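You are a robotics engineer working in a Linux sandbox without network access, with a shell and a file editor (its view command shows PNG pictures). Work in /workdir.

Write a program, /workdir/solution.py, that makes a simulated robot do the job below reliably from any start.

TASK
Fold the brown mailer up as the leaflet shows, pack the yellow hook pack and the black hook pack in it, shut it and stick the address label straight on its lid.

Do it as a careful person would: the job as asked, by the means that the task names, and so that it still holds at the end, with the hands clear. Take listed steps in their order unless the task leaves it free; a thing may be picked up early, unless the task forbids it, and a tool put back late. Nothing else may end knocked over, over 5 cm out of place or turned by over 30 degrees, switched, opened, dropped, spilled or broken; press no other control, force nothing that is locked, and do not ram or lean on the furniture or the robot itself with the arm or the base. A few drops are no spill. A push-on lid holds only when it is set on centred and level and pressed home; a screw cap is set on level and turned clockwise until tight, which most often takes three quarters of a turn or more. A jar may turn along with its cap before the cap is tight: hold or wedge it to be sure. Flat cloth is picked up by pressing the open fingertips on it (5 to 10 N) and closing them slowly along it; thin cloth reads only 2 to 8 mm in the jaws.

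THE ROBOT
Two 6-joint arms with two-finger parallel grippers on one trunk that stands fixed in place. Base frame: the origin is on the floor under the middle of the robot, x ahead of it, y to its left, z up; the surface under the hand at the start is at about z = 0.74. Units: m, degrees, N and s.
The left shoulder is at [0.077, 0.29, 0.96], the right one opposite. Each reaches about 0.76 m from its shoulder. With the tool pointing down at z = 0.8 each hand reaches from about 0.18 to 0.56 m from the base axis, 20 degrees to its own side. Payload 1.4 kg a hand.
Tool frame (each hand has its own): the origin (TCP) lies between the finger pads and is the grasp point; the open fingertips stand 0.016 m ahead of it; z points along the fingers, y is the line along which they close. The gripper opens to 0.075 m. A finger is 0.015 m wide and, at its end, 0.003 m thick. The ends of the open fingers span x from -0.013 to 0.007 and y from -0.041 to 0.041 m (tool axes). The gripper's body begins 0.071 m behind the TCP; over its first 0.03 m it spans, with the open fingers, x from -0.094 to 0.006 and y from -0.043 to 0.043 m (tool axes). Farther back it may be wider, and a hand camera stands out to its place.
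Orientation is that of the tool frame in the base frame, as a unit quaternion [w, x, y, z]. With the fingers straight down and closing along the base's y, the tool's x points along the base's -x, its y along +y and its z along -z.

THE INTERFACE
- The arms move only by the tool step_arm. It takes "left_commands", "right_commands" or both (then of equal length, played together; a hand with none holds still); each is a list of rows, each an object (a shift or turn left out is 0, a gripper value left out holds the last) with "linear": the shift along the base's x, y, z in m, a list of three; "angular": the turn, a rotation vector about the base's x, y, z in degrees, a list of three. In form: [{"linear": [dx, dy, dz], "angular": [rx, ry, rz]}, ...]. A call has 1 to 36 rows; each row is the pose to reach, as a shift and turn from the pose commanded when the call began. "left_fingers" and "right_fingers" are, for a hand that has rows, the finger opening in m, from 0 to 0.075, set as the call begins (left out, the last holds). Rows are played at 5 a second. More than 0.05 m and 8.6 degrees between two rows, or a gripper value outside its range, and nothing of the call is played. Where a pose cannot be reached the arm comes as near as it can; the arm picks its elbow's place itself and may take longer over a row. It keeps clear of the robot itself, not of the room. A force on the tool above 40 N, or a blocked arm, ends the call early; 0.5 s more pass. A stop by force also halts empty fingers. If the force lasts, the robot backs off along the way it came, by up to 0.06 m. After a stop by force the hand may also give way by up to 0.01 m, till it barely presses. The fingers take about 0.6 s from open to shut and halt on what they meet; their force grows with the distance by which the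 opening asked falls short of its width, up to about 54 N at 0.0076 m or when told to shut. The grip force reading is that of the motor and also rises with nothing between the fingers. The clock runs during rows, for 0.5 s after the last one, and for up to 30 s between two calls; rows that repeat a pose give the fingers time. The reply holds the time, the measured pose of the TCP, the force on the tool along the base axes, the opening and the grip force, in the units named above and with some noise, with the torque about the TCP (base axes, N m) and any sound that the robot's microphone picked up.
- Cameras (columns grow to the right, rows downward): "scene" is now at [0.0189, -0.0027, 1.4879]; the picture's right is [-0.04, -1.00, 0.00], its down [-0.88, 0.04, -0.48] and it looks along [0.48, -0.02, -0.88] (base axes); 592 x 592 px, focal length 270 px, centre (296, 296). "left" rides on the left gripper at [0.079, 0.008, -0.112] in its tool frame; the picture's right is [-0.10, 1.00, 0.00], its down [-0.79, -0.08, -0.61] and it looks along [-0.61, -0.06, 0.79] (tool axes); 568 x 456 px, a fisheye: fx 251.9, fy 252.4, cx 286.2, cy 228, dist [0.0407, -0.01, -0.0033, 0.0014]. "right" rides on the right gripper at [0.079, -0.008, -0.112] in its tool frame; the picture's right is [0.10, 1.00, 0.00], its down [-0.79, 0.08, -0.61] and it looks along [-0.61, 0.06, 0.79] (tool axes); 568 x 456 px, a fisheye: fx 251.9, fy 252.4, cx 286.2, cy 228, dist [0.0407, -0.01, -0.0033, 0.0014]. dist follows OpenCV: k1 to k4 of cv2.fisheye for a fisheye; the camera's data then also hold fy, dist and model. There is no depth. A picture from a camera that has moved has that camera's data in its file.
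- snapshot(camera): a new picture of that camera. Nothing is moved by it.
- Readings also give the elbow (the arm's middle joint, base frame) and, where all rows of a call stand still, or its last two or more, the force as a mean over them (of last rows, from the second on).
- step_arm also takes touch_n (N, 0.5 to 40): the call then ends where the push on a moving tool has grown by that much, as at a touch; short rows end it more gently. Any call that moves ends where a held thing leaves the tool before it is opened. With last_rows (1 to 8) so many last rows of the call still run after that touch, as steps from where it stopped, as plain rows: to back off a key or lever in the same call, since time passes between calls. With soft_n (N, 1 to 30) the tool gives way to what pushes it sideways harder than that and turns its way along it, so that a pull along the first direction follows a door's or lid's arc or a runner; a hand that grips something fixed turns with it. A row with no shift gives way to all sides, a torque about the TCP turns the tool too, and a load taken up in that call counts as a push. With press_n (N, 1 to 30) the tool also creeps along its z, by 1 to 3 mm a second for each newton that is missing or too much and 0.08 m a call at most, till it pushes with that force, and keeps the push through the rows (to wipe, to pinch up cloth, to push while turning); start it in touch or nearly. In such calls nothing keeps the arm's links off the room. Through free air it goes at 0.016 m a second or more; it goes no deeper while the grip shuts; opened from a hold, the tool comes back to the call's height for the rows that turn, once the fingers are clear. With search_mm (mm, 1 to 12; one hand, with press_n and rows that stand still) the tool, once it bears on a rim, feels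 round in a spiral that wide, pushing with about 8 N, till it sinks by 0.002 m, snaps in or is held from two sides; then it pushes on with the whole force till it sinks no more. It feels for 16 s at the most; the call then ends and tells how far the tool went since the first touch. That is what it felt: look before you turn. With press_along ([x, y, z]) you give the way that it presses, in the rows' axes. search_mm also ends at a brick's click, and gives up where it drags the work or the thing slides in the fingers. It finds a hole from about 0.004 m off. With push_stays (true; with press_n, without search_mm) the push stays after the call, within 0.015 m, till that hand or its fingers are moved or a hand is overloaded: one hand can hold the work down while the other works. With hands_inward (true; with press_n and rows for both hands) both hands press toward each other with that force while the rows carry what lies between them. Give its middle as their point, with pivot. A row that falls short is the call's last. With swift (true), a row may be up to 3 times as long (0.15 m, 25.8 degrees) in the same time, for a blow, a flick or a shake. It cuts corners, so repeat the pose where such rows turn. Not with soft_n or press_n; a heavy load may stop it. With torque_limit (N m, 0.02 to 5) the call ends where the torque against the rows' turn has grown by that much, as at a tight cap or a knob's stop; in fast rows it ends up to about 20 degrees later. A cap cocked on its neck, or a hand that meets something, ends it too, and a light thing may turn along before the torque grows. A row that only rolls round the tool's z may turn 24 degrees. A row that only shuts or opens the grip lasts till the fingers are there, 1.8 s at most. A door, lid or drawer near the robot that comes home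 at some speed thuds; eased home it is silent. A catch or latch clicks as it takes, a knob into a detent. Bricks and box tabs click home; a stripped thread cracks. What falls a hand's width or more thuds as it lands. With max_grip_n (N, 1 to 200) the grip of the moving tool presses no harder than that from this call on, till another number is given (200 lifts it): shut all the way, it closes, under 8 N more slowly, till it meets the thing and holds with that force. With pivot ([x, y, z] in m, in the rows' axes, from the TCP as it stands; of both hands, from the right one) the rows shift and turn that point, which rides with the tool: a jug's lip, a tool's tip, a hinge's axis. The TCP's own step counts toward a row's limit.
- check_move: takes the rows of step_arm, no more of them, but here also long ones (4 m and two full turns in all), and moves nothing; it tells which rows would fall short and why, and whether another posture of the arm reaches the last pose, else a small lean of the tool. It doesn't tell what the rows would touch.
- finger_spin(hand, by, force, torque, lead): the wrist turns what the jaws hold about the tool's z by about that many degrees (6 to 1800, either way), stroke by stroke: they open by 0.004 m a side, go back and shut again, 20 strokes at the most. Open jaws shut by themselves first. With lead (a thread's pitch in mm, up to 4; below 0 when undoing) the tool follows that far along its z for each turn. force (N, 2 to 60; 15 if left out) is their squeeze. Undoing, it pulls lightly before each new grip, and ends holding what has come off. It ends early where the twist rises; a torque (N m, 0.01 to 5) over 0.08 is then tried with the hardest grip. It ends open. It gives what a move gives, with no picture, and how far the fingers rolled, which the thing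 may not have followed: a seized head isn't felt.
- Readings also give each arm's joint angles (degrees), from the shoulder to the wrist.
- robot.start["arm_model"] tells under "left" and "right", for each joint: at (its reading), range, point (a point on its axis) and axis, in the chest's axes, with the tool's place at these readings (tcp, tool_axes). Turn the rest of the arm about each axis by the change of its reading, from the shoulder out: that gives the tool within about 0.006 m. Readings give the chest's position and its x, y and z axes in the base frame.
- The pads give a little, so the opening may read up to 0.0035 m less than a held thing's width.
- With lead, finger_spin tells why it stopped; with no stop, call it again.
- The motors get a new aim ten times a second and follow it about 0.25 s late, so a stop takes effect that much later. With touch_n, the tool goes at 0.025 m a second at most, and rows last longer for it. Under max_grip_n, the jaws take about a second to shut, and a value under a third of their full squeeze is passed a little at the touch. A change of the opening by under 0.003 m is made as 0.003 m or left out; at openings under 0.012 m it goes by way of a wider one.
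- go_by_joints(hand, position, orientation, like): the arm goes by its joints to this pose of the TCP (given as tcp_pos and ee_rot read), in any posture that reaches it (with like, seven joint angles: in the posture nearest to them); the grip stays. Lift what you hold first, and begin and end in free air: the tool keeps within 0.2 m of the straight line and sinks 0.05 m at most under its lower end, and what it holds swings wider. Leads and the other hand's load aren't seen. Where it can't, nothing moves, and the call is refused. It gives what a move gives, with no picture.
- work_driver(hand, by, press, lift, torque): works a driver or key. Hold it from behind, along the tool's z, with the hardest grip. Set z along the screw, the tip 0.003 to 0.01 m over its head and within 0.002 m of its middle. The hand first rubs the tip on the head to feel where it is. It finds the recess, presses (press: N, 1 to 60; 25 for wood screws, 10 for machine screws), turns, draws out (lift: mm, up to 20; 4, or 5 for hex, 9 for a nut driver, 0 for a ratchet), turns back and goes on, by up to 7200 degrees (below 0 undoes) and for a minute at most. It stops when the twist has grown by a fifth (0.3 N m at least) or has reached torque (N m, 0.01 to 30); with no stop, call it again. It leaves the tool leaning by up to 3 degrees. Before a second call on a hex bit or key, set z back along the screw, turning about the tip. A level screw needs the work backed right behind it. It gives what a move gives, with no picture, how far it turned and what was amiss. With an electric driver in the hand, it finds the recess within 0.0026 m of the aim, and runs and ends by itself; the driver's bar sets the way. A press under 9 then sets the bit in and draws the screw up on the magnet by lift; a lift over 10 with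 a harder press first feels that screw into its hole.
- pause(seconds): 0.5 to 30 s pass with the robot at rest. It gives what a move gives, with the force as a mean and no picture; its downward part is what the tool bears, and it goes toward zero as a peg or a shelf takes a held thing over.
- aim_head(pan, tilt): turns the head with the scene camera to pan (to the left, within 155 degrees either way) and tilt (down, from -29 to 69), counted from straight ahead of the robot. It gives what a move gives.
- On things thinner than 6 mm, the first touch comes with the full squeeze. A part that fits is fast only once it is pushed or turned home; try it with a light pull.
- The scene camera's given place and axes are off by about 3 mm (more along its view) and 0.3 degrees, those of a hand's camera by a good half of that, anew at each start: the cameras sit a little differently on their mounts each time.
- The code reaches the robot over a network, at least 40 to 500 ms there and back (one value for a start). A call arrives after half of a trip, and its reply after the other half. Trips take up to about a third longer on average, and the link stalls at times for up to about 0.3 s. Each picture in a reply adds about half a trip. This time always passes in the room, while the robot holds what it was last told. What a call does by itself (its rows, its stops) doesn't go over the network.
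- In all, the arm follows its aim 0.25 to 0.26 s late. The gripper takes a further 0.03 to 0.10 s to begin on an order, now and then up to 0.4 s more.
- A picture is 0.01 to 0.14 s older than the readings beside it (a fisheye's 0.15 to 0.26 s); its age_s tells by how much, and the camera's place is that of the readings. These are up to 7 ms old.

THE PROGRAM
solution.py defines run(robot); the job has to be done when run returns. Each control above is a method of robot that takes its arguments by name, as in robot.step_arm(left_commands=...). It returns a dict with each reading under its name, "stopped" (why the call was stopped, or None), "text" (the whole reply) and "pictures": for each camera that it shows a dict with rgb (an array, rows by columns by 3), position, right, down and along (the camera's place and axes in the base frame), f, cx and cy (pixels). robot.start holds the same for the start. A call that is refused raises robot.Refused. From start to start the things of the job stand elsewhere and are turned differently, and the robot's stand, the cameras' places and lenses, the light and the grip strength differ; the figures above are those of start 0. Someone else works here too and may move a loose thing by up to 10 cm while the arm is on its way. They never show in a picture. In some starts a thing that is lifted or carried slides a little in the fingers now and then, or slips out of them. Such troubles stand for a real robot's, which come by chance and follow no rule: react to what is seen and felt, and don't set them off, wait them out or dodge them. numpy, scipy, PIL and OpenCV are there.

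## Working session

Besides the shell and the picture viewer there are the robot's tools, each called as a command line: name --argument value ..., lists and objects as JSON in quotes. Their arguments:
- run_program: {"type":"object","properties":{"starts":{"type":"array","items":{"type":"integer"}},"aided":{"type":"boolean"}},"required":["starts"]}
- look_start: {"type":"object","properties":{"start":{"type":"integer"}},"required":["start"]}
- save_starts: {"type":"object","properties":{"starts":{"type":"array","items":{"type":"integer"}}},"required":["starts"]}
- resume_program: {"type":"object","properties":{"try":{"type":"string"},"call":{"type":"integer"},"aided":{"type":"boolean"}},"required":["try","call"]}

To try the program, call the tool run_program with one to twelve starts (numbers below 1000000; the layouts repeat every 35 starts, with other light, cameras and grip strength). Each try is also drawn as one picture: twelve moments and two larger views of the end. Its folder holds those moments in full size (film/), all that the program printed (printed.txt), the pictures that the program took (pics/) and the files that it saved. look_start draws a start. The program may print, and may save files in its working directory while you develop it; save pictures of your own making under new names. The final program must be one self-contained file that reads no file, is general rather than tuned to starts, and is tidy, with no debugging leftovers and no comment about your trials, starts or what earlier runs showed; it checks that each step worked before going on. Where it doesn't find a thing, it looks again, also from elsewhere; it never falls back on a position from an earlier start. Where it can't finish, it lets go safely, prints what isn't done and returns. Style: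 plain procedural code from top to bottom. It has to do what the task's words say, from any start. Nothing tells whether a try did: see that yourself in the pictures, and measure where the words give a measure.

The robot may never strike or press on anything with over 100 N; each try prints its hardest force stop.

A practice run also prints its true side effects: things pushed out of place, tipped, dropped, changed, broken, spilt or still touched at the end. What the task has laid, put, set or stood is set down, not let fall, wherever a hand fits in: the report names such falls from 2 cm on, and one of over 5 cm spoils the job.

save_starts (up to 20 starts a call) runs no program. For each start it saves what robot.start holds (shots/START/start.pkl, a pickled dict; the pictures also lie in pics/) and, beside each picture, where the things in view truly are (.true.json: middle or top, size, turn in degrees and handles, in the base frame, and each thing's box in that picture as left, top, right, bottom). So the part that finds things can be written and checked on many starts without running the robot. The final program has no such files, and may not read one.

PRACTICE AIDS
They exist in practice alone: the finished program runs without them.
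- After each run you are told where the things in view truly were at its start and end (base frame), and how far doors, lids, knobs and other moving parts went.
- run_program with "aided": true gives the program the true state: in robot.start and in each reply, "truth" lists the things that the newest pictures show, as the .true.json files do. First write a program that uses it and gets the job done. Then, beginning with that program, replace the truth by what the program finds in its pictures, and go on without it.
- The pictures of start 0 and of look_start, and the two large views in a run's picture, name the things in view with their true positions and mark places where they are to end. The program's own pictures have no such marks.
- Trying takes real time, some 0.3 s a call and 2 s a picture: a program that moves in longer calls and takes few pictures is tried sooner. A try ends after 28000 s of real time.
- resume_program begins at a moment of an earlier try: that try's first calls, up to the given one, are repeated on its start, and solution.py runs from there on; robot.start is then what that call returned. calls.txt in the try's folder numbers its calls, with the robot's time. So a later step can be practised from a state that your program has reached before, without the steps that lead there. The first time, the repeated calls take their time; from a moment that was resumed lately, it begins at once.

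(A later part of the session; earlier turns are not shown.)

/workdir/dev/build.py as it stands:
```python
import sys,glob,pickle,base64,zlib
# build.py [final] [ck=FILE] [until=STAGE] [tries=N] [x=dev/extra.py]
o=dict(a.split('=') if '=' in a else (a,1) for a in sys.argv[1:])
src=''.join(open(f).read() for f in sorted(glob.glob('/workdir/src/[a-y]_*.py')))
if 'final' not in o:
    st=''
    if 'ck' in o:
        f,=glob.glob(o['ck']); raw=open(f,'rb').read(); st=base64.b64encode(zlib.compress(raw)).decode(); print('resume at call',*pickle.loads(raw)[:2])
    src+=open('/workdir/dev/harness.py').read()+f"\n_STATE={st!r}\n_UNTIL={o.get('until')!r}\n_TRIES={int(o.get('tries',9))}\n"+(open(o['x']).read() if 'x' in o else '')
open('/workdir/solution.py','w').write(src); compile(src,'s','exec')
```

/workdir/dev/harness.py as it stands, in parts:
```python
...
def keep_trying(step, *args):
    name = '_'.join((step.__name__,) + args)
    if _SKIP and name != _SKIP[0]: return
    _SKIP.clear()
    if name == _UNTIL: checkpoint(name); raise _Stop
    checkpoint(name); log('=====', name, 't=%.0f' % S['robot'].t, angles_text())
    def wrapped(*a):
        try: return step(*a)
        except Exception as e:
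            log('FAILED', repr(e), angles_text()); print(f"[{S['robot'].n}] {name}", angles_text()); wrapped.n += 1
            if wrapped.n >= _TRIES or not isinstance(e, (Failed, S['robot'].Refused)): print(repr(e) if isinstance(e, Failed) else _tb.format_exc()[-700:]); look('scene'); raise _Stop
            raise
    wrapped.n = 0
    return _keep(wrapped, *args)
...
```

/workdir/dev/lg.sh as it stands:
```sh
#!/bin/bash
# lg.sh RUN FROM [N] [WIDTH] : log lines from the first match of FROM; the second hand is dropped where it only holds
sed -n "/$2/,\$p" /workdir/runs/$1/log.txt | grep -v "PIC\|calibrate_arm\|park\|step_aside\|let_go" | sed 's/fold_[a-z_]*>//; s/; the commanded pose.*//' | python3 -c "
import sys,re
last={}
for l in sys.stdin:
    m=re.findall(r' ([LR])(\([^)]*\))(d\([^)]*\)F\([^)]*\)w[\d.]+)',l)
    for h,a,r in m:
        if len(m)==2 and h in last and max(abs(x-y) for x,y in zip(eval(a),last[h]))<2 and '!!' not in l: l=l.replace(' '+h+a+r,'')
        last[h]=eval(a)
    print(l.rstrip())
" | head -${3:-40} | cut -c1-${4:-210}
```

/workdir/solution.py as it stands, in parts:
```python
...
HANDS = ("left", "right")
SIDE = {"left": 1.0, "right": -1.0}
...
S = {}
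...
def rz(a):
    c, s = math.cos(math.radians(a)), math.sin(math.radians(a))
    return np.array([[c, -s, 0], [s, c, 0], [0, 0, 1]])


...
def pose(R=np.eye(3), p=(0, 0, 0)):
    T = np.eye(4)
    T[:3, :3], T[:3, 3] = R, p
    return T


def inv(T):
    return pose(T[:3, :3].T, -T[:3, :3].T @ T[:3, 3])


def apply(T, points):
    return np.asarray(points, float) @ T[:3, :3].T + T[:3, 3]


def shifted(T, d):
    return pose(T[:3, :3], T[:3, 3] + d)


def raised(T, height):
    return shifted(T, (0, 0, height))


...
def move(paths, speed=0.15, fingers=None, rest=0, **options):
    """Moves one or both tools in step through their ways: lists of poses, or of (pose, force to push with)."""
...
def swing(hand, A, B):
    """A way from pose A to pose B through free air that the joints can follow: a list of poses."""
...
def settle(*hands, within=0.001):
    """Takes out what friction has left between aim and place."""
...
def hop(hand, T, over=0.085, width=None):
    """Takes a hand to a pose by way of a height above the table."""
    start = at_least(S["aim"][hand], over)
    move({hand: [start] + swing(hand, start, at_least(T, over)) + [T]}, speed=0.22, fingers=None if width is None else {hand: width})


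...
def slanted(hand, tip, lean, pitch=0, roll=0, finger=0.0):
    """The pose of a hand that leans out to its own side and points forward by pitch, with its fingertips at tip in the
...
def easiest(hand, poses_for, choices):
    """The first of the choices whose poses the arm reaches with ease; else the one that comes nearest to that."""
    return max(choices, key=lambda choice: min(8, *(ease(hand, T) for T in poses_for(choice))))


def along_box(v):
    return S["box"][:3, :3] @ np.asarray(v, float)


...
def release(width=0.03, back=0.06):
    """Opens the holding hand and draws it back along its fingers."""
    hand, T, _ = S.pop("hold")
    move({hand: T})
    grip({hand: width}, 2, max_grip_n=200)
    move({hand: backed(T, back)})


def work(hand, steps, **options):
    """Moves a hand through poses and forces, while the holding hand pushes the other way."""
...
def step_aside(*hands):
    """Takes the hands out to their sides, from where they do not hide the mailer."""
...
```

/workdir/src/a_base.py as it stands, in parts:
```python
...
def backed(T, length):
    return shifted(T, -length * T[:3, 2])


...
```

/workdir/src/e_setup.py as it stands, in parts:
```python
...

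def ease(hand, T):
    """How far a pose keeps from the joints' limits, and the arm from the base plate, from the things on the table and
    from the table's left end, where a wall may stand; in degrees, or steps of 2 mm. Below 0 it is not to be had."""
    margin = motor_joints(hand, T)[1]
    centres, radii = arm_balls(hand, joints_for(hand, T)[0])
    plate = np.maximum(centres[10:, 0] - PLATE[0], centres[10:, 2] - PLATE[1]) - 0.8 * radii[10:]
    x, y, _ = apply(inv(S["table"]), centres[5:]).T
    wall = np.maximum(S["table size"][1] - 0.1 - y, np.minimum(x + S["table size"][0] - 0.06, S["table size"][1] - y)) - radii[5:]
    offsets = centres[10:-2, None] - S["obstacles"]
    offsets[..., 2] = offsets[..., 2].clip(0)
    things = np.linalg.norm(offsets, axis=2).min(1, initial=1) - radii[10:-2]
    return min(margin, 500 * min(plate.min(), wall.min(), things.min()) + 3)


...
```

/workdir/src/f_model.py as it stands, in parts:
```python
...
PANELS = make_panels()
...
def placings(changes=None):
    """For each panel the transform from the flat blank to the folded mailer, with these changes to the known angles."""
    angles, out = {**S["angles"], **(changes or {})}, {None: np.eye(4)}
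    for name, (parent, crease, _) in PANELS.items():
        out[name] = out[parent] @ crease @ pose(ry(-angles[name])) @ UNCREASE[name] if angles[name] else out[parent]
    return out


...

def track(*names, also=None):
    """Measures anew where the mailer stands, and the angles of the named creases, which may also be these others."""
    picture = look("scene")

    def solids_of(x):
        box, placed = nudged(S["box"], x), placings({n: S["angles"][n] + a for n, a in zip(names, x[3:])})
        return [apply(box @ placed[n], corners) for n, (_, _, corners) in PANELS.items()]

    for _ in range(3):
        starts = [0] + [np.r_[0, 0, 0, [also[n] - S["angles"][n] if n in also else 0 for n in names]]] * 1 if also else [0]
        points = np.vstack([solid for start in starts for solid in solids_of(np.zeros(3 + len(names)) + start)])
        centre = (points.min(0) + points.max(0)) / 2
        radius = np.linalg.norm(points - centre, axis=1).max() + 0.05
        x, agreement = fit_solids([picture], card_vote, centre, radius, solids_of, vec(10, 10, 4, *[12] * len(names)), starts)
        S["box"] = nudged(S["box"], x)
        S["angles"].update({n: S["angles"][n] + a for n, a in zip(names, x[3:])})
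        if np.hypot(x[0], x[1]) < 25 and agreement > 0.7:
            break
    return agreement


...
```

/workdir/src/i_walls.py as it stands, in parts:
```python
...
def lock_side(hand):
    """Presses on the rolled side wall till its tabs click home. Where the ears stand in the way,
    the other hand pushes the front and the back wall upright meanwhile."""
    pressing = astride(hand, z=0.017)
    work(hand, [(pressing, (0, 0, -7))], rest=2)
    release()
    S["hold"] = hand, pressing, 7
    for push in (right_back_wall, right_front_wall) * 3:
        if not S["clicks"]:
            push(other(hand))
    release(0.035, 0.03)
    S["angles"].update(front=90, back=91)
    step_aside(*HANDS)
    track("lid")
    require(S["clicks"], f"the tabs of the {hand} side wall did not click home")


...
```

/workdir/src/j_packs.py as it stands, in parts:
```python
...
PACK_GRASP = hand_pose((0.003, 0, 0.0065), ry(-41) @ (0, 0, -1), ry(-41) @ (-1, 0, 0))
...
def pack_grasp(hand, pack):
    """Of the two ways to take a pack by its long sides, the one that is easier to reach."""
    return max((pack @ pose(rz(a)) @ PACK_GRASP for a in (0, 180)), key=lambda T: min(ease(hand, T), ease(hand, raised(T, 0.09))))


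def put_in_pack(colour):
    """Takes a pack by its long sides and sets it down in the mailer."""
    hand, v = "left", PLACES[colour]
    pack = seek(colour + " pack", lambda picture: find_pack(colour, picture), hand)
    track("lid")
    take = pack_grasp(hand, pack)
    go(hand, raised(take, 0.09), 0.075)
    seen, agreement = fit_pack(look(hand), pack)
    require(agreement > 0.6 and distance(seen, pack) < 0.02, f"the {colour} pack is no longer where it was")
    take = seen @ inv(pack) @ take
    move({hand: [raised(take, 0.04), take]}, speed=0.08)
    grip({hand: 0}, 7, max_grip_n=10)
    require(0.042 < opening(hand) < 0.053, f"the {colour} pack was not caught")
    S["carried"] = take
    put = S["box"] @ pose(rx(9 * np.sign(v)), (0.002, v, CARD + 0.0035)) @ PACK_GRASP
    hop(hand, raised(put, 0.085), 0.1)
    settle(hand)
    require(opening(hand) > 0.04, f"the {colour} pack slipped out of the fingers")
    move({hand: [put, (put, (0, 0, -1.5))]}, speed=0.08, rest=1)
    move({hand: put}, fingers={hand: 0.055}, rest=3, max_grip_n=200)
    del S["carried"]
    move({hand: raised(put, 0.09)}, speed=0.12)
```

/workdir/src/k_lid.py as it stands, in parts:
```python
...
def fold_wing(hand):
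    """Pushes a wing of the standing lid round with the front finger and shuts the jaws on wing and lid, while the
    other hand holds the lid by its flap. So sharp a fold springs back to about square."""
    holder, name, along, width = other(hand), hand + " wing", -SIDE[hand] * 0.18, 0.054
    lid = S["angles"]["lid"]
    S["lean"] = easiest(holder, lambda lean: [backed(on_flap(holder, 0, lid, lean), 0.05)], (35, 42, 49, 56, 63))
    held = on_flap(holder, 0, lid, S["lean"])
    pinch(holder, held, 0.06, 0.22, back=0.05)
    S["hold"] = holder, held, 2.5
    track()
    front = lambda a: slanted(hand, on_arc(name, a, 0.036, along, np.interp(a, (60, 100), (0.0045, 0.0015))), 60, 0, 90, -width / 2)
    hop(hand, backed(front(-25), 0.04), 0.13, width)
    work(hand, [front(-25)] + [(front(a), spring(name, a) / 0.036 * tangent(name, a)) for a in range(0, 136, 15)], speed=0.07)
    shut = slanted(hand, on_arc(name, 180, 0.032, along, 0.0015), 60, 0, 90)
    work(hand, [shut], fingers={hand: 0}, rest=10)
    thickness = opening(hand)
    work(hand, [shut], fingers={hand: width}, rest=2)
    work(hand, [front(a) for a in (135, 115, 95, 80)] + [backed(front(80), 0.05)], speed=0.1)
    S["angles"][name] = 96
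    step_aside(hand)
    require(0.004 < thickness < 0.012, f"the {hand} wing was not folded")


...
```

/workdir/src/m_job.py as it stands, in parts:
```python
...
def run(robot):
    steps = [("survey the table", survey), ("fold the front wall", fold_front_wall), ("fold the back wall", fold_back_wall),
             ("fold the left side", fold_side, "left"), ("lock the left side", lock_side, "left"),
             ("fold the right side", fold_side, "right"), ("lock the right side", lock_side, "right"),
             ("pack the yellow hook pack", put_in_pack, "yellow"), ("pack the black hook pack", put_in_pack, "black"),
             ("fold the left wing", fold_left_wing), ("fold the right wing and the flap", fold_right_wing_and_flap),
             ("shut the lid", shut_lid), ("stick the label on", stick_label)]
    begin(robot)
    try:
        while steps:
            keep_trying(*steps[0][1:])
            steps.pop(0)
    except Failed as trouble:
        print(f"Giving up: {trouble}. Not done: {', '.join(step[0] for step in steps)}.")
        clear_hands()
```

```bash
cd /workdir; cat src/d_blank.py; ls dev; cat dev/rec.py; cat dev/keys.py
```

```text
# ---------------------------------------------------------------- the flat blank
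# The mailer's frame: origin under the middle of its floor, x toward the lid, y to the left, z up.

CARD = 0.003
HALF_OUTLINE = np.array([
    (-117.5, 12), (-117.5, 85), (-116, 85), (-116, 116), (-101, 138), (-63, 138), (-57.5, 138), (-57.5, 149),
    (-52.5, 149), (-49.5, 216), (49.5, 216), (52.5, 149), (57.5, 149), (57.5, 138), (63, 138), (101, 138),
    (116, 116), (116, 85), (119, 83), (130, 102), (145, 114), (168, 128), (201, 128), (219.5, 78), (227.5, 73),
    (267, 73), (278, 69), (282, 58), (282, 0)]) / 1000
OUTLINE = np.vstack([HALF_OUTLINE, HALF_OUTLINE[::-1] * [1, -1]])


def edge_points(polygon, step=0.004):
    """Points along the long sides of a clockwise polygon, with their outward normals."""
    points, normals = [], []
    for a, b in zip(polygon, np.roll(polygon, -1, 0)):
        length = np.linalg.norm(b - a)
        for t in np.arange(0.004, length - 0.003, step) if length > 0.012 else []:
            points.append([*(a + (b - a) * t / length), CARD])
            normals.append([(a[1] - b[1]) / length, (b[0] - a[0]) / length, 0])
    return np.array(points), np.array(normals)


def find_edges(picture, camera, points, normals, reach):
    """Seeks the step from card to table across each point; gives which were found, where, and the normals."""
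    uv = project(picture, points, camera)
    along = project(picture, points + 1e-4 * np.cross(normals, [0, 0, 1]), camera) - uv
    across = np.c_[-along[:, 1], along[:, 0]] / np.linalg.norm(along, axis=1, keepdims=True)
    across *= np.sign(np.sum(across * (project(picture, points + 1e-4 * normals, camera) - uv), 1))[:, None]
    steps = np.arange(-reach - 6, reach + 6.1, 0.5)
    line = sample(picture["colour"], uv[:, None] + steps[None, :, None] * across[:, None])
    red = redness(line)
    fall = (line[:, 10:-14, 0] - line[:, 14:-10, 0]) * ((red[:, 4:-20] > 0.02) & (red[:, 24:] < -0.05))
    i, k = np.arange(len(uv)), np.clip(fall.argmax(1), 1, fall.shape[1] - 2)
    a, b, c = fall[i, k - 1], fall[i, k], fall[i, k + 1]
    found = (b > 8) & (a > 0) & (c > 0) & (b >= a) & (b >= c)
    t = steps[12 + k] + 0.25 * (a - c) / np.minimum(a - 2 * b + c, -1e-6)
    return found, uv + t[:, None] * across, across


def fit_outline(picture, camera_of, count, reaches, stiffness):
    """Fits count numbers, which give the camera's pose in the mailer's frame, to the blank's outline."""
    points, normals = edge_points(OUTLINE)
    x = np.zeros(count)
    for reach in reaches:
        found, at, across = find_edges(picture, camera_of(x), points, normals, reach)
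        if found.sum() < 40:
            return x, 0
        start = x
        fit = least_squares(lambda y: np.r_[
            np.sum((project(picture, points[found], camera_of(y)) - at[found]) * across[found], 1),
            (y - start) * (0.5 if reach > 15 else 0.02), y * stiffness], x, loss="cauchy", f_scale=reach / 4)
        x = fit.x
    return x, int(np.sum(np.abs(fit.fun[:found.sum()]) < 1))


def find_blank(picture):
    """The pose of the flat blank in a scene picture, or None."""
    rough, _ = search_outline(picture, card_vote, OUTLINE, CARD, range(-180, 180, 3), 0.006)
    x, hits = fit_outline(picture, lambda x: inv(nudged(rough, x)) @ picture["pose"], 3, (6, 4, 3, 2), 0)
    return nudged(rough, x) if hits > 120 else None


def calibrate_head(picture, blank):
    """Corrects the scene camera's pose so that the blank has its true size and shape on the table."""
    x, hits = fit_outline(picture, lambda x: inv(blank) @ picture["pose"] @ small(x), 6, (3, 2, 2),
                          vec(2, 2, 2, 0.2, 0.2, 0.1))
    if hits > 120:
        S["head error"] = S["head error"] @ small(x)


def sight_blank(hand, blank):
    """Measures the tool's true pose from a picture of the blank and adds it to the arm's calibration."""
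    picture = look(hand)
    guess = inv(blank) @ picture["pose"]
    camera_of = lambda x: pose(turn(x[:3]) @ guess[:3, :3], guess[:3, 3] + x[3:] / 1000)
    sights = S["sights"][hand]
    x, hits = fit_outline(picture, camera_of, 6, (60, 40, 30, 20, 12, 6, 4, 3)[3 * (len(sights) > 1):], 0)
    if hits < 70:
        return
    sights.append((picture["joints"], blank @ camera_of(x) @ inv(S["mount"][hand])))
    spread = vec(1, 1.5, 1.5, 5, 4, 3, 0.7, 0.7, 0.7, 12, 8, 4, 0.4, 0.4, 0.7, 2.5, 2.5, 2.5, 0.6, 0.6)
    usual = np.r_[np.zeros(18), 0.6, 0.6]

    def misfit(error):
        out = [(error - usual) / spread]
        for q, seen in sights:
            T = true_pose(hand, q, error)
            out += [rotvec(T[:3, :3] @ seen[:3, :3].T) / 0.35, (T[:3, 3] - seen[:3, 3]) / 0.001]
        return np.concatenate(out)

    S["error"][hand] = least_squares(misfit, S["error"][hand], loss="soft_l1", f_scale=2, max_nfev=8).x
    S["aim"][hand] = tool(hand)

att.py
build.py
cal0.pkl
cal7.pkl
cam.py
col.py
col2.py
dry.py
errmodel.py
fitcal.py
fric.py
harness.py
k0.py
k1.py
keys.py
lg.sh
lib.py
m.png
m0.png
m1.png
m2.png
plans.py
poses.pkl
rec.py
show.py
spheres.pkl
stiff.py
t_blank.py
t_body.py
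t_c2.py
t_col.py
t_fork.py
t_leaf.py
t_low.py
t_low2.py
t_map.py
t_map2.py
t_map3.py
t_map4.py
t_map5.py
t_park.py
t_plan.py
t_plan2.py
t_tab.py
t_table.py
t_things.py
t_things2.py
t_tr.py
t_track.py
t_under.py
t_wall.py
tab.py
x1.py
x10.py
x11.py
x12.py
x13.py
x14.py
x15.py
x16.py
x17.py
x18.py
x19.py
x2.py
x20.py
x3.py
x4.py
x5.py
x5_walls.py
x6.py
x7.py
x8.py
x9.py
x_body.py
x_cal.py
x_data.py
x_txt.py
# dry chain on an ideal robot: records all aimed poses in the box frame -> dev/poses.pkl
exec(open('/workdir/dev/lib.py').read())
import traceback
REC=[]
def play(commands,**o):
    for h,p in commands.items(): S['command'][h]=p[-1]
    for h in HANDS:
        if h+'_fingers' in o: W[h]=o[h+'_fingers']
_move=move
def move(paths,speed=0,fingers=None,rest=0,**o):
    names=[f.name for f in traceback.extract_stack()]; names=names[names.index('chain')+1:]; names=['']*(len(names)<2)+names
    W.update(fingers or {})
    for h,path in paths.items():
        steps=[s if isinstance(s,tuple) else (s,np.zeros(3)) for s in (path if isinstance(path,list) else [path])]
        free=names[-2] in('go','hop','step_aside','park')
        for T,f in (steps[-1:] if free else steps):
            if names[-2]!='park' and 'seek' not in names: REC.append(('>'.join(names),h,inv(S['box'])@T,S['box'][:3,:3].T@np.array(f,float),W[h],dict(S['angles']),T))
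        S['aim'][h],S['push'][h]=steps[-1][0],np.array(steps[-1][1],float)
W={h:0.075 for h in HANDS}
def tool(h): return S['aim'][h]
def settle(*a,**k): pass
def require(c,t): pass
def track(*a,**k): return 1
def look(c): return None
def fit_pack(p,r): return r,1
def fit_label(p,r,h): return r,1
def fit_solids(p,v,c,r,s,sp): return 0*sp,1
def seek(what,f,h): return pose(rz(-5),(0.5,-0.3,0.815)) if what=='label' else on_table(0.5,0.3,0)
def chain(ear='right',early=on_table(0.39,0,4),place=on_table(0.38,0,4),table=None):
    S['angles']={n:0. for n in PANELS}; S['box']=early; S['table']=on_table(0.55,0,0) if table is None else table; S['table size']=vec(.33,.55); REC.clear()
    lift_front_wall(ear); raise_front_wall(ear); lift_lid(place); raise_back_wall()
    for h in HANDS: fold_side(h)
    for c in PLACES:
        n=len(REC); put_in_pack(c); REC[n:]=[r for r in REC[n:] if r[2][1,3]<0.15]
    fold_wing('left'); release(0.04); fold_wing('right'); fold_flap(); shut_lid()
    n=len(REC); stick_label(); REC[n:]=[r for r in REC[n:] if r[2][1,3]>-0.19]
    out=[];seen=set()
    for r in REC:
        k=(r[1],tuple(np.round(r[2][:3].ravel(),3)))
        if k not in seen: seen.add(k); out.append(r)
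    return out
_b=begin; S.clear(); begin(Fake(0))
if __name__=='__main__':
    R=chain(); print(len(R)); pickle.dump({'right':R,'left':chain('left')},open('/workdir/dev/poses.pkl','wb'))
# chooses the key poses of the planner from the dry chain and writes them into src/e_setup.py
exec(open('/workdir/dev/rec.py').read().split("if __name__")[0])
from multiprocessing import Pool
def scene(k):
    g=np.random.default_rng(k); y=g.uniform(-0.08,0.18); B=on_table(g.uniform(0.32,0.44),y,g.uniform(-10,14)+60*max(y,0))
    ob=[]
    if k%3:
        F=B@pose(rz(g.uniform(-35,35)),(g.uniform(0.05,0.25),g.uniform(-0.38,-0.24),0)); ob.append(apply(F,[(a,b,0.08) for a in np.linspace(-.06,.1,9) for b in np.linspace(-.06,.06,7)]))
        ob.append(apply(B,[(0.29+0.1*(k%2)+a,b,0.08) for a in (0,0.03) for b in np.linspace(-.22,.22,23)]))
    ob=np.vstack(ob+[np.zeros((0,3))]); return B,ob[depths(ROOM,apply(inv(B),ob))<0] if len(ob) else ob
def group(r):
    n=r[0]
    if 'e_front_wall' in n or 't_front_wall' in n: return 0
    if 'lift_lid>pinch' in n: return 1
    return 2 if 'label' not in n else 3
def job(k):
    B,S['obstacles']=scene(k); R=chain('right',B,B,on_table(0.55,0.3,0)); e=np.array([ease(r[1],r[6]) for r in R]); g=np.array([group(r) for r in R])
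    return [(e[g==i].min(),[R[j][:3] for j in np.argsort(np.where(g==i,e,999))[:2]]) for i in range(3)]
def params(h,T):
    s=SIDE[h]; a=Rotation.from_matrix(T[:3,:3]@facing((0,0,-1),(-1,0,0)).T).as_euler('YXZ',degrees=True)
    return (h,tuple(int(round(v)) for v in apply(T,TIP)*1000),*[int(round(v)) for v in(-s*a[1],-a[0],-s*a[2])])
def row(a):
    k,C=a; B,S['obstacles']=scene(k); S['box']=B; S['table']=on_table(0.55,0.3,0); S['table size']=vec(.33,.55)
    return [ease(h,slanted(h,vec(*t)/1000,*sl)) for h,t,*sl in C]
N=400
with Pool(8) as P:
    res=P.map(job,range(N)); src=open('/workdir/src/e_setup.py').read()
    for i,name,count in ((0,'LIFTING_POSES',4),(1,'TAKING_POSES',1),(2,'FOLDING_POSES',11)):
        true=np.clip([r[i][0] for r in res],-6,12); names={}
        for r in res:
            for n,h,T in r[i][1]: names.setdefault(params(h,T),n)
        C=list(names); E=np.clip(np.array(P.map(row,[(k,C) for k in range(N)])),-6,12); cur=np.full(N,12.); keys=[]
        for _ in range(count):
            err=((np.minimum(E,cur[:,None])-true[:,None])**2).mean(0); j=err.argmin(); cur=np.minimum(cur,E[:,j]); keys.append(C[j]); print(name,C[j],names[C[j]][-45:],'%.2f'%err[j]**.5)
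        keys.sort(); t=[repr(k).replace("'",'"') for k in keys]; txt=name+' = ['+(',\n'+' '*(len(name)+4)).join(', '.join(t[a:a+3]) for a in range(0,len(t),3))+']\n'
        src=re.sub(name+r' = \[[^\]]*\]\n',lambda m:txt,src)
open('/workdir/src/e_setup.py','w').write(src)
```

```bash
cd /workdir; python3 - <<'E'
p='src/e_setup.py'; s=open(p).read()
s=s.replace('''def ease(hand, T):
    """How far a pose keeps from the joints' limits, and the arm from the base plate, from the things on the table and
    from the table's left end, where a wall may stand; in degrees, or steps of 2 mm. Below 0 it is not to be had."""''','''def ease(hand, T, more=np.zeros((0, 3))):
    """How far a pose keeps from the joints' limits, and the arm from the base plate, from the things on the table, from
    more points and from the table's left end, where a wall may stand; in degrees, or steps of 2 mm. Below 0 it is not to be had."""''')
s=s.replace('centres[10:-2, None] - S["obstacles"]','centres[10:-2, None] - np.vstack([S["obstacles"], more])')
open(p,'w').write(s)
p='src/f_model.py'; s=open(p).read()
s=s.replace('''def track(*names''','''def mailer_edges():
    """Points along the edges of all panels."""
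    placed = placings()
    return np.vstack([apply(S["box"] @ placed[name], np.linspace(corners, np.roll(corners, 2, 0), 4).reshape(-1, 3)[1::2])
                      for name, (_, _, corners) in PANELS.items()])


def track(*names''')
open(p,'w').write(s)
p='src/j_packs.py'; s=open(p).read()
s=s.replace('''    return max((pack @ pose(rz(a)) @ PACK_GRASP for a in (0, 180)), key=lambda T: min(ease(hand, T), ease(hand, raised(T, 0.09))))
''','''    return max((pack @ pose(rz(a)) @ PACK_GRASP for a in (0, 180)),
               key=lambda T: min(ease(hand, U, mailer_edges()) for U in (T, raised(T, 0.09))))


def round_the_wing(hand, start, end):
    """A way for a pack from beside the mailer to above its floor that passes in front of the standing lid's wing."""
    abreast = lambda T, v: shifted(T, along_box((0, max(0, v - (inv(S["box"]) @ T)[1, 3]), 0)))
    before = shifted(end, along_box((-0.035, 0, 0)))
    return [start, abreast(start, 0.22)] + swing(hand, abreast(start, 0.22), abreast(before, 0.19)) + [before]
''')
s=s.replace('''    hop(hand, raised(put, 0.085), 0.1)
    settle(hand)
''','''    move({hand: round_the_wing(hand, raised(take, 0.09), raised(put, 0.09))}, speed=0.2, rest=1)
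''')
s=s.replace('''    move({hand: [put, (put, (0, 0, -1.5))]}, speed=0.08, rest=1)''','''    move({hand: [raised(put, 0.06), put, (put, (0, 0, -1.5))]}, speed=0.08, rest=1)''')
s=s.replace('''    move({hand: raised(put, 0.09)}, speed=0.12)''','''    move({hand: [raised(put, 0.05), shifted(put, along_box((-0.035, 0, 0.1)))]}, speed=0.12)''')
open(p,'w').write(s)
p='src/i_walls.py'; s=open(p).read()
s=s.replace('''    release(0.035, 0.03)
    S["angles"].update(front=90, back=91)
''','''    work(hand, [(pressing, (0, 0, -7))], rest=3)
    release(0.035, 0.03)
    S["angles"].update(front=90, back=90)
''') if 0 else s.replace('back=91)','back=90)')
s+='''

def press_sides():
    """Presses both side walls right down, on their tops."""
    for hand in HANDS:
        on_top = lambda lean: slanted(hand, (-0.01, SIDE[hand] * 0.081, 0.0645), lean, 0, 90)
        T = on_top(easiest(hand, lambda lean: [raised(on_top(lean), 0.045)], (8, 15, 22, 30)))
        hop(hand, raised(T, 0.02), 0.11, 0)
        move({hand: [T, (T, (0, 0, -13))]}, speed=0.06, rest=3)
        move({hand: [T, raised(T, 0.04)]})
        step_aside(hand)
'''
open(p,'w').write(s)
p='src/m_job.py'; s=open(p).read()
s=s.replace('''lock_side, "right"),
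''','''lock_side, "right"), ("press the sides home", press_sides),
''')
open(p,'w').write(s)
E
sed -i 's/if _SKIP and name != _SKIP\[0\]: return/if _SKIP and name != (_FROM or _SKIP[0]): return/' dev/harness.py
sed -i "s|_UNTIL={o.get('until')!r}|_UNTIL={o.get('until')!r}\\\\n_FROM={o.get('from')!r}|" dev/build.py
python3 dev/build.py ck='runs/079_start0/ck_*_put_in_pack_yellow.pkl' from=press_sides tries=1; tail -4 solution.py | cut -c1-80
```

```text
resume at call 181 put_in_pack_yellow
_STATE='eJytnQl8TFf/xoNQUpRQVWvqVaUlTUQSa89FGQS17xFZJiYRmUgmtqIUtXRKMeqt1lK7lvwV
_UNTIL=None
_FROM='press_sides'
_TRIES=1
```

resume_program --try "079_start0" --call 181 --aided true

```text
start 0: the program ran to its end; ended at 490 s after 41 calls; force stops 0; side effects: sample box flap is still touched; picture: runs/080_start0/film.png
truly, at the start (base frame, m): brown mailer middle [0.391, 0.018, 0.741], turned -100.0 degrees; hook pack middle [0.32, 0.259, 0.749], turned -74.0 degrees; brown mailer inside top [0.395, 0.017, 0.743], turned -100.0 degrees; hook pack middle [0.467, 0.33, 0.749], turned 12.0 degrees; address label middle [0.5, -0.372, 0.815], turned -109.0 degrees; brown mailer right front ear middle [0.287, -0.075, 0.741], turned to -0.0 degrees (shut 90.0, open 0.0); brown mailer right outer wall middle [0.37, -0.099, 0.741], turned to -0.0 degrees (shut 90.0, open 0.0); brown mailer right wall top middle [0.364, -0.133, 0.741], turned to 0.0 degrees (shut 90.0, open 0.0); brown mailer right inner wall middle [0.358, -0.165, 0.741], turned to 0.0 degrees (shut 90.0, open 0.0); brown mailer front wall middle [0.306, 0.033, 0.741], turned to 0.0 degrees (shut 90.0, open 0.0); brown mailer right back ear middle [0.456, -0.106, 0.741], turned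 to 0.0 degrees (shut 90.0, open 0.0); brown mailer left front ear middle [0.327, 0.141, 0.741], turned to -0.0 degrees (shut 90.0, open 0.0); brown mailer back wall middle [0.477, 0.002, 0.741], turned to -0.0 degrees (shut 90.0, open 0.0); brown mailer left outer wall middle [0.413, 0.135, 0.741], turned to -0.0 degrees (shut 90.0, open 0.0); brown mailer left wall top middle [0.419, 0.168, 0.741], turned to 0.0 degrees (shut 90.0, open 0.0); brown mailer left inner wall middle [0.425, 0.201, 0.741], turned to 0.0 degrees (shut 90.0, open 0.0)
truly, at the end (base frame, m): brown mailer middle [0.386, -0.001, 0.741], turned -86.0 degrees; hook pack middle [0.391, -0.036, 0.752], turned 1.0 degrees; brown mailer inside top [0.39, 0.0, 0.743], turned -86.0 degrees; hook pack middle [0.391, 0.03, 0.752], turned 2.0 degrees; address label middle [0.5, -0.372, 0.815], turned -109.0 degrees; brown mailer tuck flap middle [0.436, 0.003, 0.939], turned to -1.1 degrees (shut 90.0, open 0.0); brown mailer lid middle [0.439, 0.003, 0.857], turned to 1.7 degrees (shut 90.0, open 0.0); brown mailer right lid wing middle [0.446, -0.096, 0.858], turned to -1.1 degrees (shut 90.0, open 0.0); brown mailer left lid wing middle [0.432, 0.102, 0.858], turned to 1.7 degrees (shut 90.0, open 0.0); brown mailer left wall top middle [0.38, 0.084, 0.803], turned to 79.8 degrees (shut 90.0, open 0.0); brown mailer right wall top middle [0.392, -0.086, 0.802], turned to 93.6 degrees (shut 90.0, open 0.0); brown mailer left outer wall middle [0.38, 0.088, 0.772], turned to 89.6 degrees (shut 90.0, open 0.0); brown mailer left front ear middle [0.348, 0.082, 0.771], turned to 89.5 degrees (shut 90.0, open 0.0); brown mailer back wall middle [0.442, 0.003, 0.772], turned to 90.7 degrees (shut 90.0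, open 0.0); brown mailer left inner wall middle [0.38, 0.081, 0.774], turned to 99.4 degrees (shut 90.0, open 0.0); brown mailer right inner wall middle [0.391, -0.082, 0.772], turned to 85.7 degrees (shut 90.0, open 0.0)
truly, parts that move: brown mailer right front ear turns from 90 (shut) to 0 (open) degrees: -0 at the start, -0 to 156.3 on the way, 89.5 at the end; brown mailer right outer wall turns from 90 (shut) to 0 (open) degrees: -0 at the start, -0.4 to 90.4 on the way, 89.6 at the end; brown mailer right wall top turns from 90 (shut) to 0 (open) degrees: 0 at the start, -0.1 to 98.8 on the way, 93.6 at the end; brown mailer right inner wall turns from 90 (shut) to 0 (open) degrees: 0 at the start, 0 to 98.6 on the way, 85.7 at the end; brown mailer front wall turns from 90 (shut) to 0 (open) degrees: 0 at the start, 0 to 90.4 on the way, 89.4 at the end; brown mailer right back ear turns from 90 (shut) to 0 (open) degrees: 0 at the start, -10.9 to 167.2 on the way, 89.5 at the end; brown mailer left front ear turns from 90 (shut) to 0 (open) degrees: -0 at the start, -0 to 154.6 on the way, 89.5 at the end; brown mailer back wall turns from 90 (shut) to 0 (open) degrees: -0 at the start, -0 to 92.5 on the way, 90.7 at the end
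[221] fold_left_wing B=91 Lid=2 T=-1 lfe=90 rbe=90 lo=90 lt=80 li=99 rt=94 lw=2 rw=-1
Failed('the left wing was not folded')
calls 222 t=490 B=91 Lid=2 T=-1 lfe=90 rbe=90 lo=90 lt=80 li=99 rt=94 lw=2 rw=-1
```

```bash
cd /workdir; dev/lg.sh 080_start0 "=====" 50 200
```

```text
===== press_sides t=0 lfe=90 rfe=90 rbe=90 lo=90 lt=80 li=100 ro=90 rt=86 ri=94 lw=13 rw=-1
182 press_sides>hop L(-10,81,84)d(-4,3,-1)F(2,-2,1)w0.0 | F=90 B=89 lfe=90 lbe=90 lo=90 lt=80 li=100 lw=13 box-4,-3,-0
183 press_sides L(-10,81,64)d(-6,1,-2)F(1,-1,15)w0.0 | rt=86 box-4,-3,-0
184 press_sides L(-10,81,105)d(-4,2,-0)F(-1,1,-2)w0.0 |  box-4,-3,-0
186 press_sides>hop R(-10,-81,84)d(1,2,-1)F(-0,-0,2)w0.0 |  box-4,-3,-0
187 press_sides R(-10,-81,64)d(3,3,3)F(1,1,17)w0.0 | rt=95 ri=86 box-4,-4,-0
188 press_sides R(-10,-81,105)d(1,0,-0)F(2,2,-1)w0.0 |  box-4,-5,-0
===== put_in_pack_yellow t=412 lfe=90 rfe=90 rbe=90 lo=90 lt=80 li=99 ro=90 rt=94 ri=86 lw=13 rw=-1
   track 0.97 box-3,-4,+0 lid 0/-999 at [390.2   2.5] 3
193 put_in_pack>go L(-55,262,97)d(-8,0,-5)F(-1,0,-0)w75.1 |  box-3,-4,+0
195 put_in_pack L(-57,259,7)d(-6,0,-3)F(0,-1,3)w75.1 |  box-3,-4,+0
196 put_in_pack>grip L(-57,259,7)d(-6,0,-3)F(-1,-0,2)w47.0 |  box-3,-4,+0
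197 put_in_pack L(-30,-31,103)d(-9,-0,-6)F(-0,3,0)w47.0 |  box-3,-4,+0
198 put_in_pack L(5,-31,13)d(-4,-3,-0)F(-0,1,4)w47.0 |  box-10,-3,+1
199 put_in_pack L(5,-31,13)d(-3,-4,0)F(0,-1,3)w54.8 |  box-9,-2,+1
200 put_in_pack L(-30,-31,113)d(-4,1,-1)F(1,-4,-2)w55.1 |  box-9,-2,+1
===== put_in_pack_black t=439 F=90 B=90 T=1 rfe=90 rbe=90 lt=80 ro=90 rt=94 ri=86 rw=-1
   track 0.96 box-3,-4,-0 lid -0/-999 at [384.    3.8] 4
204 put_in_pack>go L(112,325,97)d(-6,0,-4)F(-5,0,1)w75.1 |  box-3,-4,-0
206 put_in_pack L(111,324,7)d(-7,1,-4)F(-0,1,2)w75.1 |  box-3,-4,-0
207 put_in_pack>grip L(111,324,7)d(-7,1,-5)F(-0,0,2)w47.0 |  box-3,-4,-0
208 put_in_pack L(-30,31,103)d(-7,2,-6)F(-1,3,-0)w47.0 |  box-3,-4,-0
209 put_in_pack L(5,31,13)d(-4,-3,-2)F(-1,2,6)w47.0 |  box-6,-4,-0
210 put_in_pack L(5,31,13)d(-4,-1,-2)F(-0,2,2)w55.1 |  box-7,-4,-0
211 put_in_pack L(-30,31,113)d(-4,3,-3)F(2,-3,-2)w55.1 |  box-8,-4,-0
===== fold_left_wing t=464 F=89 B=90 T=1 lfe=90 rfe=90 lo=90 lt=80 li=99 rt=94 lw=13
212 pinch>hop R(53,-49,233)d(-1,1,1)F(-3,-2,-1)w59.7 |  box-8,-4,-0
213 pinch R(54,-20,192)d(-0,0,0)F(1,-0,1)w59.7 |  box-8,-4,-0
214 pinch>grip R(54,-20,192)d(0,-0,-1)F(-2,-2,1)w2.0 | T=2 box-7,-4,-0
   track 0.93 box-3,-3,-0 at [380.    2.7] 4
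216 hop L(101,142,145)d(-6,1,-4)F(-4,-1,-1)w55.1 | Lid=2 lw=0 box+12,-4,-1
217 fold_wing L(55,53,125)d(5,-3,5)F(0,1,1)w55.1 R(58,-19,192)d(2,0,0)F(-2,-1,3)w2.0 | T=-3 box+8,-4,+1
218 fold_wing L(53,45,125)d(8,1,3)F(3,2,3)w2.0 |  box+6,-4,-0
219 fold_wing |  box+6,-4,-0
220 fold_wing L(47,130,150)d(-4,2,-3)F(-1,-1,-1)w53.9 |  box+6,-4,-0
FAILED Failed('the left wing was not folded') B=91 Lid=2 T=-1 lfe=90 rbe=90 lo=90 lt=80 li=99 rt=94 lw=2 rw=-1
===== end t=490 cpu=2 B=91 Lid=2 T=-1 lfe=90 rbe=90 lo=90 lt=80 li=99 rt=94 lw=2 rw=-1
```

```bash
cd /workdir; python3 - <<'E'
p='src/i_walls.py'; s=open(p).read()
s=s.replace("(8, 15, 22, 30)))\n        hop(hand, raised(T, 0.02), 0.11, 0)","(-8, -3, 3, 10, 20)))\n        hop(hand, raised(T, 0.02), 0.11, 0)")
open(p,'w').write(s)
p='src/k_lid.py'; s=open(p).read()
s=s.replace('''    lid = S["angles"]["lid"]
    S["lean"] =''','''    step_aside(*HANDS)
    track("lid")
    lid = S["angles"]["lid"]
    S["lean"] =''')
s=s.replace("hop(hand, backed(front(-25), 0.04), 0.13, width)","hop(hand, backed(front(-30), 0.055), 0.13, width)").replace("work(hand, [front(-25)] +","work(hand, [front(-30)] +")
open(p,'w').write(s)
E
python3 dev/build.py ck='runs/079_start0/ck_*_put_in_pack_yellow.pkl' from=press_sides tries=1
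```

```text
resume at call 181 put_in_pack_yellow
```

resume_program --try "079_start0" --call 181 --aided true

```text
start 0: the program ran to its end; ended at 399 s after 3 calls; force stops 0; side effects: sample box flap is still touched; picture: runs/081_start0/film.png
truly, at the start (base frame, m): brown mailer middle [0.391, 0.018, 0.741], turned -100.0 degrees; hook pack middle [0.32, 0.259, 0.749], turned -74.0 degrees; brown mailer inside top [0.395, 0.017, 0.743], turned -100.0 degrees; hook pack middle [0.467, 0.33, 0.749], turned 12.0 degrees; address label middle [0.5, -0.372, 0.815], turned -109.0 degrees; brown mailer right front ear middle [0.287, -0.075, 0.741], turned to -0.0 degrees (shut 90.0, open 0.0); brown mailer right outer wall middle [0.37, -0.099, 0.741], turned to -0.0 degrees (shut 90.0, open 0.0); brown mailer right wall top middle [0.364, -0.133, 0.741], turned to 0.0 degrees (shut 90.0, open 0.0); brown mailer right inner wall middle [0.358, -0.165, 0.741], turned to 0.0 degrees (shut 90.0, open 0.0); brown mailer front wall middle [0.306, 0.033, 0.741], turned to 0.0 degrees (shut 90.0, open 0.0); brown mailer right back ear middle [0.456, -0.106, 0.741], turned to 0.0 degrees (shut 90.0, open 0.0); brown mailer left front ear middle [0.327, 0.141, 0.741], turned to -0.0 degrees (shut 90.0, open 0.0); brown mailer back wall middle [0.477, 0.002, 0.741], turned to -0.0 degrees (shut 90.0, open 0.0); brown mailer left outer wall middle [0.413, 0.135, 0.741], turned to -0.0 degrees (shut 90.0, open 0.0); brown mailer left wall top middle [0.419, 0.168, 0.741], turned to 0.0 degrees (shut 90.0, open 0.0); brown mailer left inner wall middle [0.425, 0.201, 0.741], turned to 0.0 degrees (shut 90.0, open 0.0)
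truly, at the end (base frame, m): brown mailer middle [0.388, -0.004, 0.742], turned -85.0 degrees; hook pack middle [0.32, 0.259, 0.749], turned -74.0 degrees; brown mailer inside top [0.392, -0.004, 0.743], turned -85.0 degrees; hook pack middle [0.467, 0.33, 0.749], turned 12.0 degrees; address label middle [0.5, -0.372, 0.815], turned -109.0 degrees; brown mailer left wall top middle [0.38, 0.081, 0.803], turned to 79.7 degrees (shut 90.0, open 0.0); brown mailer left inner wall middle [0.381, 0.077, 0.774], turned to 99.5 degrees (shut 90.0, open 0.0); brown mailer left outer wall middle [0.38, 0.084, 0.772], turned to 89.6 degrees (shut 90.0, open 0.0); brown mailer lid middle [0.446, 0.001, 0.857], turned to -0.1 degrees (shut 90.0, open 0.0); brown mailer left lid wing middle [0.432, 0.099, 0.858], turned to 12.6 degrees (shut 90.0, open 0.0); brown mailer back wall middle [0.445, 0.001, 0.772], turned to 89.4 degrees (shut 90.0, open 0.0); brown mailer front wall middle [0.332, -0.009, 0.772], turned to 90.3 degrees (shut 90.0, open 0.0); brown mailer tuck flap middle [0.446, 0.001, 0.939], turned to 0.9 degrees (shut 90.0, open 0.0); brown mailer right wall top middle [0.396, -0.089, 0.803], turned to 85.8 degrees (shut 90.0, open 0.0); brown mailer right inner wall middle [0.395, -0.085, 0.773], turned to 93.5 degrees (shut 90.0, open 0.0); brown mailer right lid wing middle [0.455, -0.098, 0.858], turned to -1.1 degrees (shut 90.0, open 0.0)
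truly, parts that move: brown mailer right front ear turns from 90 (shut) to 0 (open) degrees: -0 at the start, -0 to -0 on the way, -0 at the end; brown mailer right outer wall turns from 90 (shut) to 0 (open) degrees: -0 at the start, -0 to 89.6 on the way, 89.6 at the end; brown mailer right wall top turns from 90 (shut) to 0 (open) degrees: 0 at the start, 0 to 85.8 on the way, 85.8 at the end; brown mailer right inner wall turns from 90 (shut) to 0 (open) degrees: 0 at the start, 0 to 93.5 on the way, 93.5 at the end; brown mailer front wall turns from 90 (shut) to 0 (open) degrees: 0 at the start, 0 to 90.3 on the way, 90.3 at the end; brown mailer right back ear turns from 90 (shut) to 0 (open) degrees: 0 at the start, 0 to 0 on the way, 0 at the end; brown mailer left front ear turns from 90 (shut) to 0 (open) degrees: -0 at the start, -0 to -0 on the way, -0 at the end; brown mailer back wall turns from 90 (shut) to 0 (open) degrees: -0 at the start, -0 to 89.4 on the way, 89.4 at the end
[183] press_sides F=90 B=89 T=1 lo=90 lt=80 li=100 rt=86 ri=94 lw=13 rw=-1
Failed('a move was cut short: stopped in row 9 (left hand): the arm was blocked (forearm on something outside); the commanded pose is now the measured one')
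calls 184 t=398 F=90 B=89 T=1 lo=90 lt=80 li=100 rt=86 ri=94 lw=13 rw=-1
```

```bash
cd /workdir; sed -i 's/(-0.01, SIDE\[hand\] \* 0.081, 0.0645), lean, 0, 90)/(-0.01, SIDE[hand] * 0.081, 0.0645), lean, 22, 90)/' src/i_walls.py; python3 dev/build.py ck='runs/079_start0/ck_*_put_in_pack_yellow.pkl' from=press_sides tries=1
```

```text
resume at call 181 put_in_pack_yellow
```

resume_program --try "079_start0" --call 181 --aided true

```text
start 0: the program ran to its end; ended at 523 s after 58 calls; force stops 0; side effects: sample box flap is still touched; picture: runs/082_start0/film.png
truly, at the start (base frame, m): brown mailer middle [0.391, 0.018, 0.741], turned -100.0 degrees; hook pack middle [0.32, 0.259, 0.749], turned -74.0 degrees; brown mailer inside top [0.395, 0.017, 0.743], turned -100.0 degrees; hook pack middle [0.467, 0.33, 0.749], turned 12.0 degrees; address label middle [0.5, -0.372, 0.815], turned -109.0 degrees; brown mailer right front ear middle [0.287, -0.075, 0.741], turned to -0.0 degrees (shut 90.0, open 0.0); brown mailer right outer wall middle [0.37, -0.099, 0.741], turned to -0.0 degrees (shut 90.0, open 0.0); brown mailer right wall top middle [0.364, -0.133, 0.741], turned to 0.0 degrees (shut 90.0, open 0.0); brown mailer right inner wall middle [0.358, -0.165, 0.741], turned to 0.0 degrees (shut 90.0, open 0.0); brown mailer front wall middle [0.306, 0.033, 0.741], turned to 0.0 degrees (shut 90.0, open 0.0); brown mailer right back ear middle [0.456, -0.106, 0.741], turned to 0.0 degrees (shut 90.0, open 0.0); brown mailer left front ear middle [0.327, 0.141, 0.741], turned to -0.0 degrees (shut 90.0, open 0.0); brown mailer back wall middle [0.477, 0.002, 0.741], turned to -0.0 degrees (shut 90.0, open 0.0);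 brown mailer left outer wall middle [0.413, 0.135, 0.741], turned to -0.0 degrees (shut 90.0, open 0.0); brown mailer left wall top middle [0.419, 0.168, 0.741], turned to 0.0 degrees (shut 90.0, open 0.0); brown mailer left inner wall middle [0.425, 0.201, 0.741], turned to 0.0 degrees (shut 90.0, open 0.0)
truly, at the end (base frame, m): brown mailer middle [0.349, 0.001, 0.743], turned -89.0 degrees; hook pack middle [0.356, -0.036, 0.753], turned -1.0 degrees; brown mailer inside top [0.353, 0.001, 0.744], turned -89.0 degrees; hook pack middle [0.36, 0.033, 0.753], turned -2.0 degrees; address label middle [0.5, -0.372, 0.815], turned -109.0 degrees; brown mailer tuck flap middle [0.41, 0.001, 0.939], turned to 1.0 degrees (shut 90.0, open 0.0); brown mailer lid middle [0.408, 0.001, 0.857], turned to -0.7 degrees (shut 90.0, open 0.0); brown mailer left lid wing middle [0.385, 0.076, 0.859], turned to 96.0 degrees (shut 90.0, open 0.0); brown mailer right lid wing middle [0.405, -0.098, 0.858], turned to 10.9 degrees (shut 90.0, open 0.0); brown mailer right wall top middle [0.352, -0.085, 0.804], turned to 93.6 degrees (shut 90.0, open 0.0); brown mailer left wall top middle [0.349, 0.086, 0.805], turned to 79.7 degrees (shut 90.0, open 0.0); brown mailer right outer wall middle [0.351, -0.088, 0.774], turned to 89.6 degrees (shut 90.0, open 0.0); brown mailer right inner wall middle [0.351, -0.081, 0.774], turned to 85.7 degrees (shut 90.0, open 0.0); brown mailer back wall middle [0.406, 0.001, 0.772], turned to 90.6 degrees (shut 90.0, open 0.0); brown mailer left inner wall middle [0.349, 0.082, 0.775], turned to 99.5 degrees (shut 90.0, open 0.0); brown mailer left outer wall middle [0.348, 0.089, 0.774], turned to 89.6 degrees (shut 90.0, open 0.0)
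truly, parts that move: brown mailer right front ear turns from 90 (shut) to 0 (open) degrees: -0 at the start, -0 to -0 on the way, -0 at the end; brown mailer right outer wall turns from 90 (shut) to 0 (open) degrees: -0 at the start, -0 to 89.6 on the way, 89.6 at the end; brown mailer right wall top turns from 90 (shut) to 0 (open) degrees: 0 at the start, 0 to 95 on the way, 93.6 at the end; brown mailer right inner wall turns from 90 (shut) to 0 (open) degrees: 0 at the start, 0 to 93.5 on the way, 85.7 at the end; brown mailer front wall turns from 90 (shut) to 0 (open) degrees: 0 at the start, 0 to 90.3 on the way, 89.4 at the end; brown mailer right back ear turns from 90 (shut) to 0 (open) degrees: 0 at the start, 0 to 0 on the way, 0 at the end; brown mailer left front ear turns from 90 (shut) to 0 (open) degrees: -0 at the start, -0 to -0 on the way, -0 at the end; brown mailer back wall turns from 90 (shut) to 0 (open) degrees: -0 at the start, -0 to 91.3 on the way, 90.6 at the end
[238] fold_right_wing_and_flap B=91 Lid=-1 T=1 lo=90 lt=80 li=100 ro=90 rt=94 ri=86 lw=96 rw=11
Failed('the right wing was not folded')
calls 239 t=522 B=91 Lid=-1 T=1 lo=90 lt=80 li=100 ro=90 rt=94 ri=86 lw=96 rw=11
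```

```bash
cd /workdir; dev/lg.sh 082_start0 "=====" 4 200; dev/lg.sh 082_start0 "===== fold_left_wing" 50 200
```

```text
===== press_sides t=0 lfe=90 rfe=90 rbe=90 lo=90 lt=80 li=100 ro=90 rt=86 ri=94 lw=13 rw=-1
182 press_sides>hop L(-10,81,84)d(-6,3,-1)F(-0,-1,2)w0.0 | F=90 B=89 lo=90 lt=80 li=100 ro=90 rt=86 lw=13 box-4,-3,-0
183 press_sides L(-10,81,64)d(-4,-0,0)F(-1,-1,16)w0.0 |  box-4,-3,-0
184 press_sides L(-10,81,105)d(-3,2,1)F(2,-5,-2)w0.0 |  box-4,-3,-0
===== fold_left_wing t=465 F=89 B=90 T=1 lo=90 lt=80 li=99 ro=90 rt=94 ri=86 lw=13
   track 0.96 box-3,-4,-0 lid -1/-0 at [378.6   1.7] 3
214 pinch>hop R(54,-49,233)d(0,-3,-2)F(-4,-2,-2)w59.7 |  box-3,-4,-0
215 pinch R(54,-20,192)d(-0,-3,-1)F(-2,-1,1)w59.7 |  box-3,-4,-0
216 pinch>grip R(54,-20,192)d(-0,-2,-3)F(-0,-0,1)w2.0 |  box-4,-4,-1
   track 0.95 box-2,-4,-1 at [377.2   2.2] 3
218 hop L(104,154,153)d(-5,1,-4)F(-3,-0,0)w55.1 |  box-2,-4,-1
219 fold_wing L(55,53,125)d(-3,1,-4)F(-1,2,0)w55.1 R(56,-20,192)d(-1,-0,-1)F(-4,-3,1)w2.0 | lw=132 box-4,-4,+1
220 fold_wing L(53,45,125)d(1,4,-4)F(3,2,3)w5.5 | lw=172 box-1,-3,+1
221 fold_wing | lw=132 box-1,-3,+0
222 fold_wing L(47,130,150)d(-6,-0,-3)F(1,-1,-3)w54.2 | lw=96 box-1,-3,+0
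224 release R(56,-20,192)d(-1,-1,-2)F(2,1,-2)w2.0 |  box-2,-3,+0
225 release>grip R(56,-20,192)d(-0,-0,-0)F(-1,-1,-1)w40.0 |  box-2,-3,+0
226 release R(56,-55,242)d(0,-2,0)F(-2,0,-4)w40.0 |  box-2,-3,+0
===== fold_right_wing_and_flap t=497 B=90 lo=90 lt=80 li=99 ro=90 rt=94 ri=86 lw=96 rw=-1
   track 0.95 box-3,-4,+1 lid 0/0 at [378.2   3.2] 2
229 pinch>hop L(51,49,233)d(-3,0,-3)F(-1,1,0)w60.0 |  box-3,-4,+1
230 pinch L(52,20,192)d(-4,1,-2)F(1,1,1)w60.0 |  box-3,-4,+1
231 pinch>grip L(52,20,192)d(-4,1,-2)F(0,-1,0)w2.0 |  box-8,-3,-0
   track 0.91 box-2,-3,-0 at [372.1   3.5] 2
233 hop R(103,-154,153)d(0,-1,-1)F(-5,3,0)w54.2 |  box-2,-3,-0
234 fold_wing L(58,20,192)d(-18,7,-2)F(-2,4,4)w2.0 R(54,-53,124)d(22,-4,6)F(-3,-2,1)w53.9 | B=91 Lid=3 T=-6 rw=13 box-14,+5,-2
235 fold_wing R(52,-45,125)d(11,-5,2)F(3,-3,1)w0.0 | Lid=-1 T=-1 box-13,+4,-0
236 fold_wing | Lid=6 T=-11 box-15,+5,-2
237 fold_wing R(46,-130,149)d(3,0,-0)F(-1,0,-1)w54.5 | Lid=-1 T=0 rw=11 box-23,-2,-1 t1
FAILED Failed('the right wing was not folded') B=91 Lid=-1 T=1 lo=90 lt=80 li=100 ro=90 rt=94 ri=86 lw=96 rw=11
===== end t=522 cpu=2 B=91 Lid=-1 T=1 lo=90 lt=80 li=100 ro=90 rt=94 ri=86 lw=96 rw=11
```

```bash
cd /workdir; ls runs/082_start0/film; grep -n "^23[3-7]\b" runs/082_start0/calls.txt | cut -c1-150; python3 -c "
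import cv2,glob,numpy as np
f=sorted(glob.glob('runs/082_start0/film/*.png'))[-2:]; im=[cv2.imread(x) for x in f]; print(im[0].shape)
cv2.imwrite('dev/m.png',np.hstack([cv2.resize(i,(600,600*i.shape[0]//i.shape[1])) for i in im]))"
```

```text
00_393s.png
01_393s.png
02_416s.png
03_416s.png
04_439s.png
05_443s.png
06_469s.png
07_469s.png
08_476s.png
09_500s.png
10_523s.png
11_523s.png
233:233 509.4 s step_arm
234:234 513.1 s step_arm
235:235 516.3 s step_arm
236:236 518.0 s step_arm
237:237 520.1 s step_arm
(400, 640, 3)
```

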